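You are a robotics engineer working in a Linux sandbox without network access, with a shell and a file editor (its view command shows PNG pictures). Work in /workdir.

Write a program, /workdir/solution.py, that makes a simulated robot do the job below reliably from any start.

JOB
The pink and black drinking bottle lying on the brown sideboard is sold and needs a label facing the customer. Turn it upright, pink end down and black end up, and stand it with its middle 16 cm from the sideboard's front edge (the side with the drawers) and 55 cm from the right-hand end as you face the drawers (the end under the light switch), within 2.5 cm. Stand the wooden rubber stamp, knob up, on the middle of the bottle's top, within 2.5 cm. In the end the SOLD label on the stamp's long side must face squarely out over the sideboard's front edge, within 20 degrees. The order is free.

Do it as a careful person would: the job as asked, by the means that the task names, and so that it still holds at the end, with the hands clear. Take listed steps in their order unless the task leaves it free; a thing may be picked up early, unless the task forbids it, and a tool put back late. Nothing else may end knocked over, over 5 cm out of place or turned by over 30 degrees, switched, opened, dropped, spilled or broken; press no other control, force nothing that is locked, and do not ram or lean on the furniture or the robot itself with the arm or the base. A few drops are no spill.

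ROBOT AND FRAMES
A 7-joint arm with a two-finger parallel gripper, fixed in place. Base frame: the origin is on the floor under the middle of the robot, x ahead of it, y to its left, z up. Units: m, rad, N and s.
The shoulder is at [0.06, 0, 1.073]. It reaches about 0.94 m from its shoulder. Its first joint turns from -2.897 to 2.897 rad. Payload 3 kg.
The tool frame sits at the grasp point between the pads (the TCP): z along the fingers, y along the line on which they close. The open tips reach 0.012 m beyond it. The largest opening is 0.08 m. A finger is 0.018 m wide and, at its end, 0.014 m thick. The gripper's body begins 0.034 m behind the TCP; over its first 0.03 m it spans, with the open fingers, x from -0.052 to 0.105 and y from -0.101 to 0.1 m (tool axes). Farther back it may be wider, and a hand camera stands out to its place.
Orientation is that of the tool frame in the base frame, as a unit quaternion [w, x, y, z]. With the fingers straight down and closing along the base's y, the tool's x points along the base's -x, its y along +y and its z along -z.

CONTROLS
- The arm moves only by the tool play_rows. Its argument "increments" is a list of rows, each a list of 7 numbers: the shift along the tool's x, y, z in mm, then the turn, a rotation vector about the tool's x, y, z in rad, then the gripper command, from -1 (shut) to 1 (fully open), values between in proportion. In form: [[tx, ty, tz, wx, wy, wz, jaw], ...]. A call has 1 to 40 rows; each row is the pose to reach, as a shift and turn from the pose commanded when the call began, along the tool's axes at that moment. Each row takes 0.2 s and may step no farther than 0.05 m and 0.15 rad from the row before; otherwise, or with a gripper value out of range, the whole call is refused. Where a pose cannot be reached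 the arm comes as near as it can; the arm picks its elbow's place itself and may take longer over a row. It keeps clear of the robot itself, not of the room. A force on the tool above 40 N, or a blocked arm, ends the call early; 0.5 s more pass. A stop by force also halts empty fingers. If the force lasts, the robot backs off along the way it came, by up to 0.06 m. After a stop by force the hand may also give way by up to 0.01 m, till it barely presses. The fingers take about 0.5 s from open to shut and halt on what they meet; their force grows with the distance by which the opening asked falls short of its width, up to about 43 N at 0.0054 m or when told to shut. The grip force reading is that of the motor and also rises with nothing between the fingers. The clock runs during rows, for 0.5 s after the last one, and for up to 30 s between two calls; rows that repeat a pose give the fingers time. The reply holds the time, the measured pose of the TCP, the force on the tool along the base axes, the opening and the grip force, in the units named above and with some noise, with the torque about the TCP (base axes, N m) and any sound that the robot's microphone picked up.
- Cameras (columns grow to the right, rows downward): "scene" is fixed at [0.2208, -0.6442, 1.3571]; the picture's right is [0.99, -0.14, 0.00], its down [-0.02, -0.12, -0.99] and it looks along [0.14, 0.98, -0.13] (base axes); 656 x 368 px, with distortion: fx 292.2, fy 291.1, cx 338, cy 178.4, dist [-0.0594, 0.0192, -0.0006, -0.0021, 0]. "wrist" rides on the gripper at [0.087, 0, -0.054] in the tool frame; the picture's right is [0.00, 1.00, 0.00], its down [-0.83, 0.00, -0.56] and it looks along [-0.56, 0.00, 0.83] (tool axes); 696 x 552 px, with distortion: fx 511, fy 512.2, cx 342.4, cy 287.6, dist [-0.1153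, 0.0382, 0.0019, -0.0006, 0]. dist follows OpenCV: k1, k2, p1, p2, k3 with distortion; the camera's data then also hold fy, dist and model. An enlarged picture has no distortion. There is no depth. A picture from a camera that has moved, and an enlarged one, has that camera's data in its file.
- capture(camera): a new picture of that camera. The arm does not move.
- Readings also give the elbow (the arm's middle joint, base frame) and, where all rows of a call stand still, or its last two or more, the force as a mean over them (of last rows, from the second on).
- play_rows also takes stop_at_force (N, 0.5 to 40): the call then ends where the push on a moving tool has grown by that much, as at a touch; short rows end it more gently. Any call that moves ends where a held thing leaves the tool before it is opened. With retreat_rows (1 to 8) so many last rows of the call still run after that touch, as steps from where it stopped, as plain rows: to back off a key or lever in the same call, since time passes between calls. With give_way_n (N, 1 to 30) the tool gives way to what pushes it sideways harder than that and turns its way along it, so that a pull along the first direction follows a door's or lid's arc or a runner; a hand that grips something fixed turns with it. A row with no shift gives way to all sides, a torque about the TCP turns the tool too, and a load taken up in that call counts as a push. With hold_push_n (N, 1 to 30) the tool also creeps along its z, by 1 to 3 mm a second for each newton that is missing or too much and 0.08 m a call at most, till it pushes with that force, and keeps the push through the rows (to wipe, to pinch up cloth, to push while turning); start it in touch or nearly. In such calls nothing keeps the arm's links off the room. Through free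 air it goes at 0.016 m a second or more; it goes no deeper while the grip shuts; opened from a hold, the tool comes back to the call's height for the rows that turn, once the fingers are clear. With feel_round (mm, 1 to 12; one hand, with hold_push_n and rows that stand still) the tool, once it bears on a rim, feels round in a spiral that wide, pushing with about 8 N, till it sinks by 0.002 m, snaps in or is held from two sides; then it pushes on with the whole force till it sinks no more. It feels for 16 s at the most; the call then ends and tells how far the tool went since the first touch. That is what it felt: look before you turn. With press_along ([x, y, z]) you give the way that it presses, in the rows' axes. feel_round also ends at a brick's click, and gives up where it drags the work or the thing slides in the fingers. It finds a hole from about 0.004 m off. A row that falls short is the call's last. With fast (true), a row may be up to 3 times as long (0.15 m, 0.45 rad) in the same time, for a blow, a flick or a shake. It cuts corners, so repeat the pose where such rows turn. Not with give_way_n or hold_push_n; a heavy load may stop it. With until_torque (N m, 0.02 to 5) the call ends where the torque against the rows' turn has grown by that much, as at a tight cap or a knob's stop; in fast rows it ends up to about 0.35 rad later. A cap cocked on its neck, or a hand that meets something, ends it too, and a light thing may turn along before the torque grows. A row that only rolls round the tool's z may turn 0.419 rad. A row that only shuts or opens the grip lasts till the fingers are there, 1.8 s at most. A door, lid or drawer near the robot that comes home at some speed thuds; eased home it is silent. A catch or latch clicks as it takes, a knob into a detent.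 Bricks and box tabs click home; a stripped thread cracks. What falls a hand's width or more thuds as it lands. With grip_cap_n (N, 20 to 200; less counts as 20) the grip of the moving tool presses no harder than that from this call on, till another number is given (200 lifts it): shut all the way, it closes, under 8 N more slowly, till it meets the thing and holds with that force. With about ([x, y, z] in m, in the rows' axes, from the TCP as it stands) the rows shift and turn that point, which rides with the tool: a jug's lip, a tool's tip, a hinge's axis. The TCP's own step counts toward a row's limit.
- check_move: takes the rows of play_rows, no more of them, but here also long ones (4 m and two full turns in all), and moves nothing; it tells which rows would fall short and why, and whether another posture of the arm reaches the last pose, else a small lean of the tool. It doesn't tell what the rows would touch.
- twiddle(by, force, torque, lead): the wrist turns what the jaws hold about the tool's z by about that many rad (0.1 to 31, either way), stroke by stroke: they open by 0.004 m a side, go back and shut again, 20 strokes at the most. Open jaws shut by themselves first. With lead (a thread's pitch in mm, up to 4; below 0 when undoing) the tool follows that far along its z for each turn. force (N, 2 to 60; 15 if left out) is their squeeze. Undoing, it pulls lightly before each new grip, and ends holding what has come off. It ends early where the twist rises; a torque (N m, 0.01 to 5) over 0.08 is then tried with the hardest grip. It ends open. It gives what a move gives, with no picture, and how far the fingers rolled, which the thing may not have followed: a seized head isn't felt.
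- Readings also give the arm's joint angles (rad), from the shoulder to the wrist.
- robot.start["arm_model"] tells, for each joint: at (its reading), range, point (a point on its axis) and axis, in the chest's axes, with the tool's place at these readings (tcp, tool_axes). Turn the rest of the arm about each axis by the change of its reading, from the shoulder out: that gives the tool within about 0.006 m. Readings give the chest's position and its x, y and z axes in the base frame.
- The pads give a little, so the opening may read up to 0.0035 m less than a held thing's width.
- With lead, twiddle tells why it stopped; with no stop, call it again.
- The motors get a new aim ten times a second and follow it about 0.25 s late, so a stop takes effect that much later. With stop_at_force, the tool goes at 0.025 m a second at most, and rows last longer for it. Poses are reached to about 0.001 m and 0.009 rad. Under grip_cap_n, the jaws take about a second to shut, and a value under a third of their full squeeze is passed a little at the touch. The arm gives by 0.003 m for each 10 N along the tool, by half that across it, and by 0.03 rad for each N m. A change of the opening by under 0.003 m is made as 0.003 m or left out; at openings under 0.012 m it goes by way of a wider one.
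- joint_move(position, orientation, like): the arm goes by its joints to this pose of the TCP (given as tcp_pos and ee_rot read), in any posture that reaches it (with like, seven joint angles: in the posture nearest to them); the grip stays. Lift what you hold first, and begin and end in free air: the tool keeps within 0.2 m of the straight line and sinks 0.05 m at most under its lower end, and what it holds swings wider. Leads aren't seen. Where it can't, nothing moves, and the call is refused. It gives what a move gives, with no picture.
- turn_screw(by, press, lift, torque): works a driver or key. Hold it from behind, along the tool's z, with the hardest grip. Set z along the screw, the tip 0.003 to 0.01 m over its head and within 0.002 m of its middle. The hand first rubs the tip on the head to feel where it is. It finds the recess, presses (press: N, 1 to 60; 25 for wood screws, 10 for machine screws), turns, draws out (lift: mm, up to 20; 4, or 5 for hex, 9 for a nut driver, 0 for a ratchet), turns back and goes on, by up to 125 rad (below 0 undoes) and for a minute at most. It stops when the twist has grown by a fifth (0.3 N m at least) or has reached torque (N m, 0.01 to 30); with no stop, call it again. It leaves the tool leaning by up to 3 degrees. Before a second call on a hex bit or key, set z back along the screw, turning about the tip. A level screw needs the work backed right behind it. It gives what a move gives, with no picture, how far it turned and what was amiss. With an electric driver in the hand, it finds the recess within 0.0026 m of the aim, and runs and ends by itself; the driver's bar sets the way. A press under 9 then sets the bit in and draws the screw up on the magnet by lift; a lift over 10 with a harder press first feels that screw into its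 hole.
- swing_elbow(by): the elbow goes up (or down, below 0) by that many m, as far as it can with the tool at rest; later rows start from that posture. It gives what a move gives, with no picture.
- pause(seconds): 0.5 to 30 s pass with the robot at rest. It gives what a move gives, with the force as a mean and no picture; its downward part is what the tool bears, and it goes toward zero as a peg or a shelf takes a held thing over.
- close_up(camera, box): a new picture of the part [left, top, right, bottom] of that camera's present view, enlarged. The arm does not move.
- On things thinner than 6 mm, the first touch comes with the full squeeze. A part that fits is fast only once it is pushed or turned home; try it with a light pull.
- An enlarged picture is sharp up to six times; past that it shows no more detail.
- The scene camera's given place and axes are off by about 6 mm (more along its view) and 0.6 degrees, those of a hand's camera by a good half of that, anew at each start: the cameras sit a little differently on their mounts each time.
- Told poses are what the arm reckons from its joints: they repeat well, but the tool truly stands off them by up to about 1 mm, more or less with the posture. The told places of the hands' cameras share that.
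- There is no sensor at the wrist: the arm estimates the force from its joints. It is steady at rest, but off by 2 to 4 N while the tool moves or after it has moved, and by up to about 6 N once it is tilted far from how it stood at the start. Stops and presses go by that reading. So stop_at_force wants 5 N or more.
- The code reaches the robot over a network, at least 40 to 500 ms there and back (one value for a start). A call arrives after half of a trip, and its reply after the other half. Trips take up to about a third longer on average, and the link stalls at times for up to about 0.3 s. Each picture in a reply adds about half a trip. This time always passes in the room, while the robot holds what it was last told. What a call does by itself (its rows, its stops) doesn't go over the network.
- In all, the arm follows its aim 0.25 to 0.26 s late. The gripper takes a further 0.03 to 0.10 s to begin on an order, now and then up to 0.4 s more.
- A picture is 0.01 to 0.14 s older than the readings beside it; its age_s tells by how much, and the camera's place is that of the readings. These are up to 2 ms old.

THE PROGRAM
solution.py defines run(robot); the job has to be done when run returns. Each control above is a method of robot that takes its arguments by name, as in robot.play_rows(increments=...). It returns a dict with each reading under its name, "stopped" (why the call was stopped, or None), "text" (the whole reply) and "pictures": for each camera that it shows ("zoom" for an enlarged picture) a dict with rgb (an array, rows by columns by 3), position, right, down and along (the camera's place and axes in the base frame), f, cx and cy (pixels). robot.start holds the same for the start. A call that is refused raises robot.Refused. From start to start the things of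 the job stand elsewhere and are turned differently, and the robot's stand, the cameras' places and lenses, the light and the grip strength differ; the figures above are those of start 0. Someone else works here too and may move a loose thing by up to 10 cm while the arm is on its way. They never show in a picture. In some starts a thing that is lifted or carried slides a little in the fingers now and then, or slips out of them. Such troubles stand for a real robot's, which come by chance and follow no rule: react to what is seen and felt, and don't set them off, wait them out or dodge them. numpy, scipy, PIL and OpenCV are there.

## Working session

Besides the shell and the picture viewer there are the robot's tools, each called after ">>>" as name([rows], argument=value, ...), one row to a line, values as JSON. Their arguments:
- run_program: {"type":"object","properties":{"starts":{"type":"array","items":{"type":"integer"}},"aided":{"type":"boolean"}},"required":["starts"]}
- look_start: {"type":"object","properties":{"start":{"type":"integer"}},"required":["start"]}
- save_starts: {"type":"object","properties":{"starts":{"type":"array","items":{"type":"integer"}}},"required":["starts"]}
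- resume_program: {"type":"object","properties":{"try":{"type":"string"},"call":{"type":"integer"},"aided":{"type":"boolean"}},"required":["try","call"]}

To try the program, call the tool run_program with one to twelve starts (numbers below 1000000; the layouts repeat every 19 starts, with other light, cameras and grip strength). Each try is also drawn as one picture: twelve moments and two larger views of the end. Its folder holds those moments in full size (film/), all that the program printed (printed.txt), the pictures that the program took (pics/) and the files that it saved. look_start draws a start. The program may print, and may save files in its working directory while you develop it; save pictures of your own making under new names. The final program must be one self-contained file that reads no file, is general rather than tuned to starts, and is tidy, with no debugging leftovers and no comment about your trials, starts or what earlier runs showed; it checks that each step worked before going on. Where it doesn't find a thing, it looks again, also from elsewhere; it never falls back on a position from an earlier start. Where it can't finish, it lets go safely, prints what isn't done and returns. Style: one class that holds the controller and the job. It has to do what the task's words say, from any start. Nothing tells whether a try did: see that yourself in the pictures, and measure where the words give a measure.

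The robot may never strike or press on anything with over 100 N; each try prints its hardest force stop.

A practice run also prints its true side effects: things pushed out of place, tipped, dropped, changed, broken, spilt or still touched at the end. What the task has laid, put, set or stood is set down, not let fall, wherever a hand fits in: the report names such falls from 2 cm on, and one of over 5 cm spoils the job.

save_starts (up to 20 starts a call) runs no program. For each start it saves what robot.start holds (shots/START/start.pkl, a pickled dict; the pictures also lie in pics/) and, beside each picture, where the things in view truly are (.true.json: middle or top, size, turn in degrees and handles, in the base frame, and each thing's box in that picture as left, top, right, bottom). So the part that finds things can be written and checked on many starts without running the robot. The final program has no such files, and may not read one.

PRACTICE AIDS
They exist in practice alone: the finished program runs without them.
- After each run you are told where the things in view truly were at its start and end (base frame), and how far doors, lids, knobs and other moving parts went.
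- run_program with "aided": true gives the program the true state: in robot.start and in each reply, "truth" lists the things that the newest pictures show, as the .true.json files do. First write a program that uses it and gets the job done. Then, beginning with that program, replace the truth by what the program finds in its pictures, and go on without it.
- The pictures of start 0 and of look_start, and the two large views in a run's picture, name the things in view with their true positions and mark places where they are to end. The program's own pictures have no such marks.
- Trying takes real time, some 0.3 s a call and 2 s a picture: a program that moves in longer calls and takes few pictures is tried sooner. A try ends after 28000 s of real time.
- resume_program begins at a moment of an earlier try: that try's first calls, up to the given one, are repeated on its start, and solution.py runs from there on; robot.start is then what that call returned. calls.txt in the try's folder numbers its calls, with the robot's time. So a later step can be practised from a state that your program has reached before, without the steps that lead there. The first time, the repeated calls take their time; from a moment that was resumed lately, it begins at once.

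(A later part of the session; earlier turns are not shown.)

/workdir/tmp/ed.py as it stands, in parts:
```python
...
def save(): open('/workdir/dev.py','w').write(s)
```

View /workdir/tmp/contact.png

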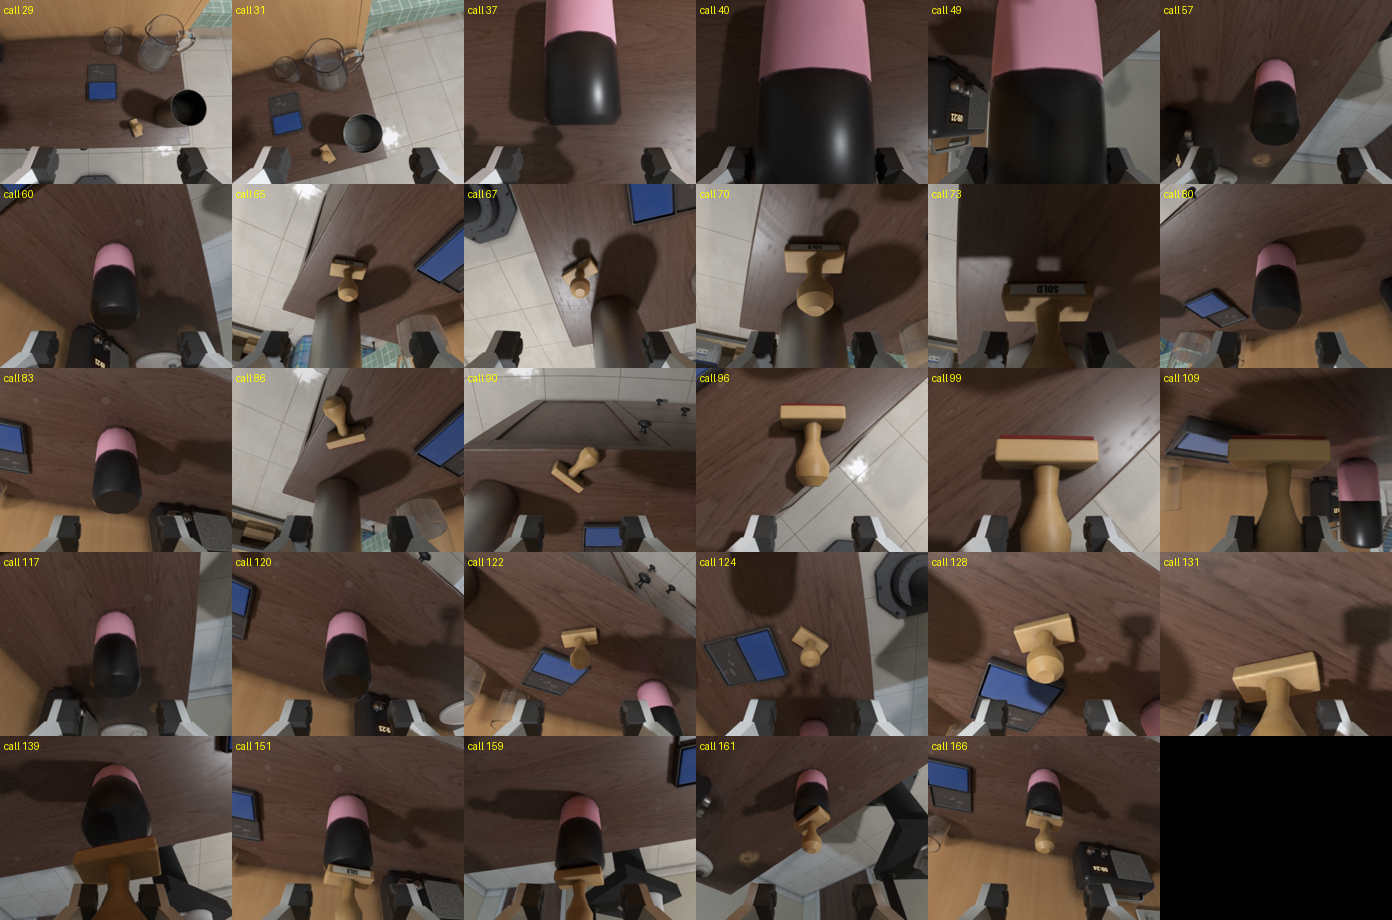

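>>> run_program(starts=[423,424,425,426,427,428,429,430,61207,250013,577215,918273])

```text
start 423: the program ran to its end; ended at 186 s after 106 calls; force stops 0; side effects: none; picture: runs/036_start423/film.png
truly, at the start (base frame, m): child flask middle [0.315, 0.64, 0.836], turned 135.0 degrees; sideboard top top [0.421, 0.605, 0.8], turned -45.0 degrees; rubber stamp middle [0.515, 0.249, 0.839], turned -115.0 degrees
truly, at the end (base frame, m): child flask middle [0.455, 0.487, 0.875], turned 110.0 degrees; sideboard top top [0.421, 0.605, 0.8], turned -45.0 degrees; rubber stamp middle [0.456, 0.488, 0.989], turned -48.0 degrees
truly, parts that move: radio tuning knob turns from 0 (shut) to 270 (open) degrees: 0 at the start, 0 to 0 on the way, 0 at the end; top sideboard drawer slides from 0 (shut) to 328 (open) mm: 0 at the start, 0 to 0 on the way, 0 at the end; radio volume knob turns from 0 (shut) to 270 (open) degrees: 0 at the start, 0 to 0 on the way, 0 at the end; right sideboard door turns from 0 (shut) to 108 (open) degrees: 0 at the start, 0 to 0 on the way, 0 at the end

start 424: the program ran to its end; ended at 202 s after 112 calls; force stops 0; side effects: none; picture: runs/036_start424/film.png
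truly, at the start (base frame, m): child flask middle [0.35, 0.746, 0.836], turned 135.0 degrees; sideboard top top [0.457, 0.711, 0.8], turned -45.0 degrees; rubber stamp middle [0.597, 0.563, 0.839], turned -115.0 degrees
truly, at the end (base frame, m): child flask middle [0.49, 0.595, 0.875], turned 112.0 degrees; sideboard top top [0.457, 0.711, 0.8], turned -45.0 degrees; rubber stamp middle [0.491, 0.596, 0.989], turned -46.0 degrees
truly, parts that move: light switch rocker turns from -7 (shut) to 7 (open) degrees: 7 at the start, 7 to 7 on the way, 7 at the end; radio tuning knob turns from 0 (shut) to 270 (open) degrees: 0 at the start, 0 to 0 on the way, 0 at the end; radio volume knob turns from 0 (shut) to 270 (open) degrees: 0 at the start, 0 to 0 on the way, 0 at the end; top sideboard drawer slides from 0 (shut) to 328 (open) mm: 0 at the start, 0 to 0 on the way, 0 at the end; second socket switch turns from -7 (shut) to 7 (open) degrees: 7 at the start, 7 to 7 on the way, 7 at the end; rechargeable desk fan vanes turns from 0 (shut) to 180 (open) degrees: 0 at the start, 0 to 0 on the way, 0 at the end; socket switch turns from -7 (shut) to 7 (open) degrees: -7 at the start, -7 to -7 on the way, -7 at the end

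start 425: the program ran to its end; ended at 169 s after 100 calls; force stops 0; side effects: none; picture: runs/036_start425/film.png
truly, at the start (base frame, m): child flask middle [0.315, 0.711, 0.836], turned 135.0 degrees; sideboard top top [0.421, 0.676, 0.8], turned -45.0 degrees; rubber stamp middle [0.688, 0.309, 0.839], turned -115.0 degrees; tall stick tin middle [0.757, 0.191, 0.895], turned 135.0 degrees
truly, at the end (base frame, m): child flask middle [0.453, 0.557, 0.875], turned 111.0 degrees; sideboard top top [0.421, 0.676, 0.8], turned -45.0 degrees; rubber stamp middle [0.451, 0.557, 0.989], turned -45.0 degrees
truly, parts that move: radio tuning knob turns from 0 (shut) to 270 (open) degrees: 0 at the start, 0 to 0 on the way, 0 at the end; radio volume knob turns from 0 (shut) to 270 (open) degrees: 0 at the start, 0 to 0 on the way, 0 at the end; top sideboard drawer slides from 0 (shut) to 328 (open) mm: 0 at the start, 0 to 0 on the way, 0 at the end; rechargeable desk fan speed dial turns from 0 (shut) to 120 (open) degrees: 0 at the start, 0 to 0 on the way, 0 at the end; rechargeable desk fan vanes turns from 0 (shut) to 180 (open) degrees: 0 at the start, 0 to 0 on the way, 0 at the end; right sideboard door turns from 0 (shut) to 108 (open) degrees: 0 at the start, 0 to 0 on the way, 0 at the end

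start 426: the program ran to its end; ended at 191 s after 109 calls; force stops 0; side effects: none; picture: runs/036_start426/film.png
truly, at the start (base frame, m): child flask middle [0.35, 0.746, 0.836], turned 135.0 degrees; sideboard top top [0.457, 0.711, 0.8], turned -45.0 degrees; rubber stamp middle [0.613, 0.325, 0.839], turned -115.0 degrees
truly, at the end (base frame, m): child flask middle [0.493, 0.594, 0.875], turned 112.0 degrees; sideboard top top [0.457, 0.711, 0.8], turned -45.0 degrees; rubber stamp middle [0.494, 0.595, 0.989], turned -45.0 degrees
truly, parts that move: light switch rocker turns from -7 (shut) to 7 (open) degrees: 7 at the start, 7 to 7 on the way, 7 at the end; second light switch rocker turns from -7 (shut) to 7 (open) degrees: 7 at the start, 7 to 7 on the way, 7 at the end; third light switch rocker turns from -7 (shut) to 7 (open) degrees: 7 at the start, 7 to 7 on the way, 7 at the end; top sideboard drawer slides from 0 (shut) to 328 (open) mm: 0 at the start, 0 to 0 on the way, 0 at the end; rechargeable desk fan vanes turns from 0 (shut) to 180 (open) degrees: 0 at the start, 0 to 0 on the way, 0 at the end; radio tuning knob turns from 0 (shut) to 270 (open) degrees: 0 at the start, 0 to 0 on the way, 0 at the end; radio volume knob turns from 0 (shut) to 270 (open) degrees: 0 at the start, 0 to 0 on the way, 0 at the end; right sideboard door turns from 0 (shut) to 108 (open) degrees: 0 at the start, 0 to 0 on the way, 0 at the end

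start 427: the program ran to its end; ended at 178 s after 105 calls; force stops 0; side effects: none; picture: runs/036_start427/film.png
truly, at the start (base frame, m): child flask middle [0.279, 0.675, 0.836], turned 135.0 degrees; sideboard top top [0.386, 0.641, 0.8], turned -45.0 degrees; rubber stamp middle [0.663, 0.248, 0.839], turned -115.0 degrees; ink pad middle [0.643, 0.417, 0.808], turned -45.0 degrees; tall stick tin middle [0.721, 0.156, 0.895], turned 135.0 degrees
truly, at the end (base frame, m): child flask middle [0.422, 0.524, 0.875], turned 126.0 degrees; sideboard top top [0.386, 0.641, 0.8], turned -45.0 degrees; rubber stamp middle [0.42, 0.524, 0.989], turned -44.0 degrees
truly, parts that move: light switch rocker turns from -7 (shut) to 7 (open) degrees: 7 at the start, 7 to 7 on the way, 7 at the end; second light switch rocker turns from -7 (shut) to 7 (open) degrees: 7 at the start, 7 to 7 on the way, 7 at the end; third light switch rocker turns from -7 (shut) to 7 (open) degrees: 7 at the start, 7 to 7 on the way, 7 at the end; radio tuning knob turns from 0 (shut) to 270 (open) degrees: 0 at the start, 0 to 0 on the way, 0 at the end; top sideboard drawer slides from 0 (shut) to 328 (open) mm: 0 at the start, 0 to 0 on the way, 0 at the end; rechargeable desk fan vanes turns from 0 (shut) to 180 (open) degrees: 0 at the start, 0 to 0 on the way, 0 at the end; radio volume knob turns from 0 (shut) to 270 (open) degrees: 0 at the start, 0 to 0 on the way, 0 at the end; right sideboard door turns from 0 (shut) to 108 (open) degrees: 0 at the start, 0 to 0 on the way, 0 at the end

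start 428: the program ran to its end; ended at 150 s after 105 calls; force stops 0; side effects: none; picture: runs/036_start428/film.png
truly, at the start (base frame, m): child flask middle [0.279, 0.746, 0.836], turned 135.0 degrees; sideboard top top [0.386, 0.711, 0.8], turned -45.0 degrees; rubber stamp middle [0.496, 0.465, 0.839], turned -115.0 degrees
truly, at the end (base frame, m): child flask middle [0.421, 0.595, 0.875], turned 141.0 degrees; sideboard top top [0.386, 0.711, 0.8], turned -45.0 degrees; rubber stamp middle [0.421, 0.596, 0.989], turned -46.0 degrees
truly, parts that move: light switch rocker turns from -7 (shut) to 7 (open) degrees: 7 at the start, 7 to 7 on the way, 7 at the end; second light switch rocker turns from -7 (shut) to 7 (open) degrees: 7 at the start, 7 to 7 on the way, 7 at the end; third light switch rocker turns from -7 (shut) to 7 (open) degrees: 7 at the start, 7 to 7 on the way, 7 at the end; radio tuning knob turns from 0 (shut) to 270 (open) degrees: 0 at the start, 0 to 0 on the way, 0 at the end; radio volume knob turns from 0 (shut) to 270 (open) degrees: 0 at the start, 0 to 0 on the way, 0 at the end; top sideboard drawer slides from 0 (shut) to 328 (open) mm: 0 at the start, 0 to 0 on the way, 0 at the end; rechargeable desk fan speed dial turns from 0 (shut) to 120 (open) degrees: 0 at the start, 0 to 0 on the way, 0 at the end; rechargeable desk fan vanes turns from 0 (shut) to 180 (open) degrees: 0 at the start, 0 to 0 on the way, 0 at the end

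start 429: the program ran to its end; ended at 171 s after 103 calls; force stops 0; side effects: none; picture: runs/036_start429/film.png
truly, at the start (base frame, m): child flask middle [0.279, 0.675, 0.836], turned 135.0 degrees; sideboard top top [0.386, 0.641, 0.8], turned -45.0 degrees; rubber stamp middle [0.466, 0.364, 0.839], turned -115.0 degrees
truly, at the end (base frame, m): child flask middle [0.418, 0.525, 0.875], turned 125.0 degrees; sideboard top top [0.386, 0.641, 0.8], turned -45.0 degrees; rubber stamp middle [0.419, 0.526, 0.989], turned -47.0 degrees
truly, parts that move: light switch rocker turns from -7 (shut) to 7 (open) degrees: 7 at the start, 7 to 7 on the way, 7 at the end; second light switch rocker turns from -7 (shut) to 7 (open) degrees: 7 at the start, 7 to 7 on the way, 7 at the end; third light switch rocker turns from -7 (shut) to 7 (open) degrees: 7 at the start, 7 to 7 on the way, 7 at the end; radio tuning knob turns from 0 (shut) to 270 (open) degrees: 0 at the start, 0 to 0 on the way, 0 at the end; radio volume knob turns from 0 (shut) to 270 (open) degrees: 0 at the start, 0 to 0 on the way, 0 at the end; top sideboard drawer slides from 0 (shut) to 328 (open) mm: 0 at the start, 0 to 0 on the way, 0 at the end; rechargeable desk fan speed dial turns from 0 (shut) to 120 (open) degrees: 0 at the start, 0 to 0 on the way, 0 at the end; rechargeable desk fan vanes turns from 0 (shut) to 180 (open) degrees: 0 at the start, 0 to 0 on the way, 0 at the end

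start 430: the program ran to its end; ended at 156 s after 110 calls; force stops 0; side effects: none; picture: runs/036_start430/film.png
truly, at the start (base frame, m): child flask middle [0.315, 0.64, 0.836], turned 135.0 degrees; sideboard top top [0.421, 0.605, 0.8], turned -45.0 degrees; rubber stamp middle [0.625, 0.491, 0.839], turned -115.0 degrees; tall stick tin middle [0.757, 0.12, 0.895], turned 135.0 degrees; ink pad middle [0.679, 0.382, 0.808], turned -45.0 degrees
truly, at the end (base frame, m): child flask middle [0.457, 0.484, 0.875], turned 111.0 degrees; sideboard top top [0.421, 0.605, 0.8], turned -45.0 degrees; rubber stamp middle [0.456, 0.486, 0.989], turned -45.0 degrees
truly, parts that move: radio tuning knob turns from 0 (shut) to 270 (open) degrees: 0 at the start, 0 to 0 on the way, 0 at the end; radio volume knob turns from 0 (shut) to 270 (open) degrees: 0 at the start, 0 to 0 on the way, 0 at the end; top sideboard drawer slides from 0 (shut) to 328 (open) mm: 0 at the start, 0 to 0 on the way, 0 at the end

start 61207: the program ran to its end; ended at 162 s after 112 calls; force stops 0; side effects: none; picture: runs/036_start61207/film.png
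truly, at the start (base frame, m): child flask middle [0.35, 0.746, 0.836], turned 135.0 degrees; sideboard top top [0.457, 0.711, 0.8], turned -45.0 degrees; rubber stamp middle [0.613, 0.325, 0.839], turned -115.0 degrees; tall stick tin middle [0.792, 0.226, 0.895], turned 135.0 degrees
truly, at the end (base frame, m): child flask middle [0.496, 0.593, 0.875], turned 110.0 degrees; sideboard top top [0.457, 0.711, 0.8], turned -45.0 degrees; rubber stamp middle [0.498, 0.594, 0.989], turned -45.0 degrees
truly, parts that move: radio tuning knob turns from 0 (shut) to 270 (open) degrees: 0 at the start, 0 to 0 on the way, 0 at the end; radio volume knob turns from 0 (shut) to 270 (open) degrees: 0 at the start, 0 to 0 on the way, 0 at the end; top sideboard drawer slides from 0 (shut) to 328 (open) mm: 0 at the start, 0 to 0 on the way, 0 at the end; right sideboard door turns from 0 (shut) to 108 (open) degrees: 0 at the start, 0 to 0 on the way, 0 at the end

start 250013: the program ran to its end; ended at 161 s after 103 calls; force stops 0; side effects: none; picture: runs/036_start250013/film.png
truly, at the start (base frame, m): child flask middle [0.279, 0.675, 0.836], turned 135.0 degrees; sideboard top top [0.386, 0.641, 0.8], turned -45.0 degrees; rubber stamp middle [0.466, 0.364, 0.839], turned -115.0 degrees
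truly, at the end (base frame, m): child flask middle [0.419, 0.525, 0.875], turned 126.0 degrees; sideboard top top [0.386, 0.641, 0.8], turned -45.0 degrees; rubber stamp middle [0.419, 0.528, 0.989], turned -47.0 degrees
truly, parts that move: radio tuning knob turns from 0 (shut) to 270 (open) degrees: 0 at the start, 0 to 0 on the way, 0 at the end; radio volume knob turns from 0 (shut) to 270 (open) degrees: 0 at the start, 0 to 0 on the way, 0 at the end; top sideboard drawer slides from 0 (shut) to 328 (open) mm: 0 at the start, 0 to 0 on the way, 0 at the end

start 577215: the program ran to its end; ended at 164 s after 101 calls; force stops 0; side effects: none; picture: runs/036_start577215/film.png
truly, at the start (base frame, m): child flask middle [0.315, 0.781, 0.836], turned 135.0 degrees; sideboard top top [0.421, 0.747, 0.8], turned -45.0 degrees; rubber stamp middle [0.698, 0.4, 0.839], turned -115.0 degrees
truly, at the end (base frame, m): child flask middle [0.455, 0.63, 0.875], turned 110.0 degrees; sideboard top top [0.421, 0.747, 0.8], turned -45.0 degrees; rubber stamp middle [0.456, 0.63, 0.989], turned -49.0 degrees
truly, parts that move: light switch rocker turns from -7 (shut) to 7 (open) degrees: 7 at the start, 7 to 7 on the way, 7 at the end; second light switch rocker turns from -7 (shut) to 7 (open) degrees: 7 at the start, 7 to 7 on the way, 7 at the end; third light switch rocker turns from -7 (shut) to 7 (open) degrees: 7 at the start, 7 to 7 on the way, 7 at the end; top sideboard drawer slides from 0 (shut) to 328 (open) mm: 0 at the start, 0 to 0 on the way, 0 at the end; rechargeable desk fan vanes turns from 0 (shut) to 180 (open) degrees: 0 at the start, 0 to 0 on the way, 0 at the end; radio tuning knob turns from 0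 (shut) to 270 (open) degrees: 0 at the start, 0 to 0 on the way, 0 at the end; radio volume knob turns from 0 (shut) to 270 (open) degrees: 0 at the start, 0 to 0 on the way, 0 at the end; right sideboard door turns from 0 (shut) to 108 (open) degrees: 0 at the start, 0 to 0 on the way, 0 at the end

start 918273: the program ran to its end; ended at 161 s after 116 calls; force stops 0; side effects: none; picture: runs/036_start918273/film.png
truly, at the start (base frame, m): child flask middle [0.279, 0.675, 0.836], turned 135.0 degrees; sideboard top top [0.386, 0.641, 0.8], turned -45.0 degrees; rubber stamp middle [0.551, 0.466, 0.839], turned -115.0 degrees; tall stick tin middle [0.721, 0.156, 0.895], turned 135.0 degrees
truly, at the end (base frame, m): child flask middle [0.421, 0.523, 0.875], turned 109.0 degrees; sideboard top top [0.386, 0.641, 0.8], turned -45.0 degrees; rubber stamp middle [0.419, 0.522, 0.989], turned -49.0 degrees
truly, parts that move: radio tuning knob turns from 0 (shut) to 270 (open) degrees: 0 at the start, 0 to 0 on the way, 0 at the end; radio volume knob turns from 0 (shut) to 270 (open) degrees: 0 at the start, 0 to 0 on the way, 0 at the end; rechargeable desk fan speed dial turns from 0 (shut) to 120 (open) degrees: 0 at the start, 0 to 0 on the way, 0 at the end; top sideboard drawer slides from 0 (shut) to 328 (open) mm: 0 at the start, 0 to 0 on the way, 0 at the end
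```

```bash
cd /workdir && md5sum solution.py tmp/dev_v10.py && python3 -m py_compile solution.py && wc -l solution.py && grep -n -E "truth|open\(|pickle|imwrite|np\.save|np\.load" solution.py; ls; ls -d */*036* 2>/dev/null | head -20
```

```text
3c90ca9f248c5d5b120cc88e3fab45be  solution.py
3c90ca9f248c5d5b120cc88e3fab45be  tmp/dev_v10.py
1264 solution.py
__pycache__
dev.py
pics
runs
shots
solution.py
start0
tmp
runs/036_start250013
runs/036_start423
runs/036_start424
runs/036_start425
runs/036_start426
runs/036_start427
runs/036_start428
runs/036_start429
runs/036_start430
runs/036_start577215
runs/036_start61207
runs/036_start918273
```

```bash
cd /workdir && ls runs/036_start423 runs/036_start423/film; for d in runs/036_*; do echo "== $d"; tail -n 4 $d/printed.txt; done
```

```text
runs/036_start423:
calls.txt
film
film.png
pics
printed.txt
solution.py

runs/036_start423/film:
00_0s.png
01_12s.png
02_29s.png
03_41s.png
04_63s.png
05_76s.png
06_95s.png
07_107s.png
08_124s.png
09_141s.png
10_170s.png
11_186s.png
== runs/036_start250013
== runs/036_start423
== runs/036_start424
== runs/036_start425
== runs/036_start426
== runs/036_start427
== runs/036_start428
== runs/036_start429
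== runs/036_start430
== runs/036_start577215
== runs/036_start61207
== runs/036_start918273
```

```bash
cd /workdir && python3 -c "
import glob
from PIL import Image, ImageDraw
ds=sorted(glob.glob('runs/036_*'))
print(Image.open(ds[0]+'/film.png').size)
ims=[]
for d in ds:
    f=sorted(glob.glob(d+'/film/*.png'))[-1]
    im=Image.open(f).convert('RGB'); print(d,f,im.size)
    im=im.resize((520,int(520*im.size[1]/im.size[0])))
    ImageDraw.Draw(im).text((4,4),d,fill=(255,0,0))
    ims.append(im)
w,h=ims[0].size
M=Image.new('RGB',(3*w,4*h))
for i,im in enumerate(ims): M.paste(im,((i%3)*w,(i//3)*h))
M.save('tmp/ends036.png')
"; wc -c runs/036_*/printed.txt; md5sum runs/036_*/solution.py | cut -c1-8 | sort | uniq -c
```

```text
(1280, 1000)
runs/036_start250013 runs/036_start250013/film/11_161s.png (640, 400)
runs/036_start423 runs/036_start423/film/11_186s.png (640, 400)
runs/036_start424 runs/036_start424/film/11_202s.png (640, 400)
runs/036_start425 runs/036_start425/film/11_169s.png (640, 400)
runs/036_start426 runs/036_start426/film/11_191s.png (640, 400)
runs/036_start427 runs/036_start427/film/11_178s.png (640, 400)
runs/036_start428 runs/036_start428/film/11_150s.png (640, 400)
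runs/036_start429 runs/036_start429/film/11_171s.png (640, 400)
runs/036_start430 runs/036_start430/film/11_156s.png (640, 400)
runs/036_start577215 runs/036_start577215/film/11_164s.png (640, 400)
runs/036_start61207 runs/036_start61207/film/11_162s.png (640, 400)
runs/036_start918273 runs/036_start918273/film/11_161s.png (640, 400)
0 runs/036_start250013/printed.txt
0 runs/036_start423/printed.txt
0 runs/036_start424/printed.txt
0 runs/036_start425/printed.txt
0 runs/036_start426/printed.txt
0 runs/036_start427/printed.txt
0 runs/036_start428/printed.txt
0 runs/036_start429/printed.txt
0 runs/036_start430/printed.txt
0 runs/036_start577215/printed.txt
0 runs/036_start61207/printed.txt
0 runs/036_start918273/printed.txt
0 total
     12 3c90ca9f
```

View /workdir/tmp/ends036.png

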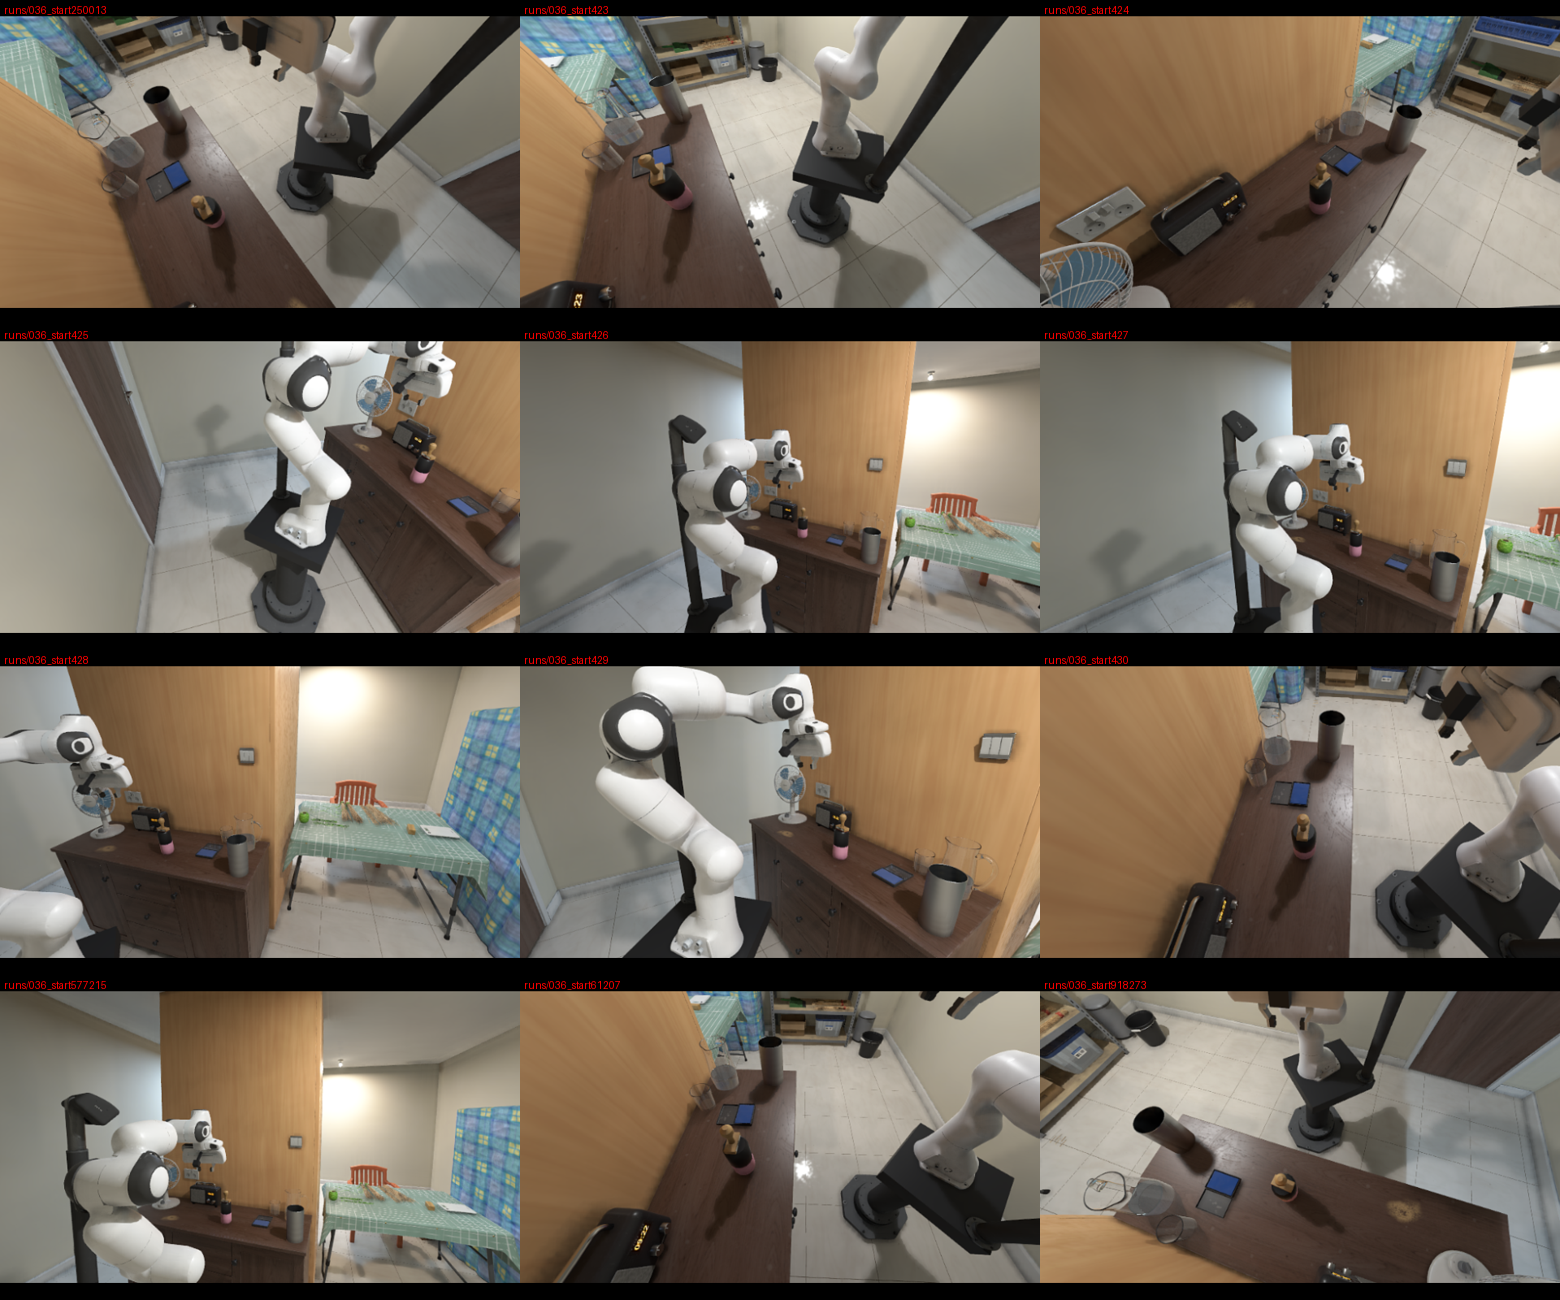

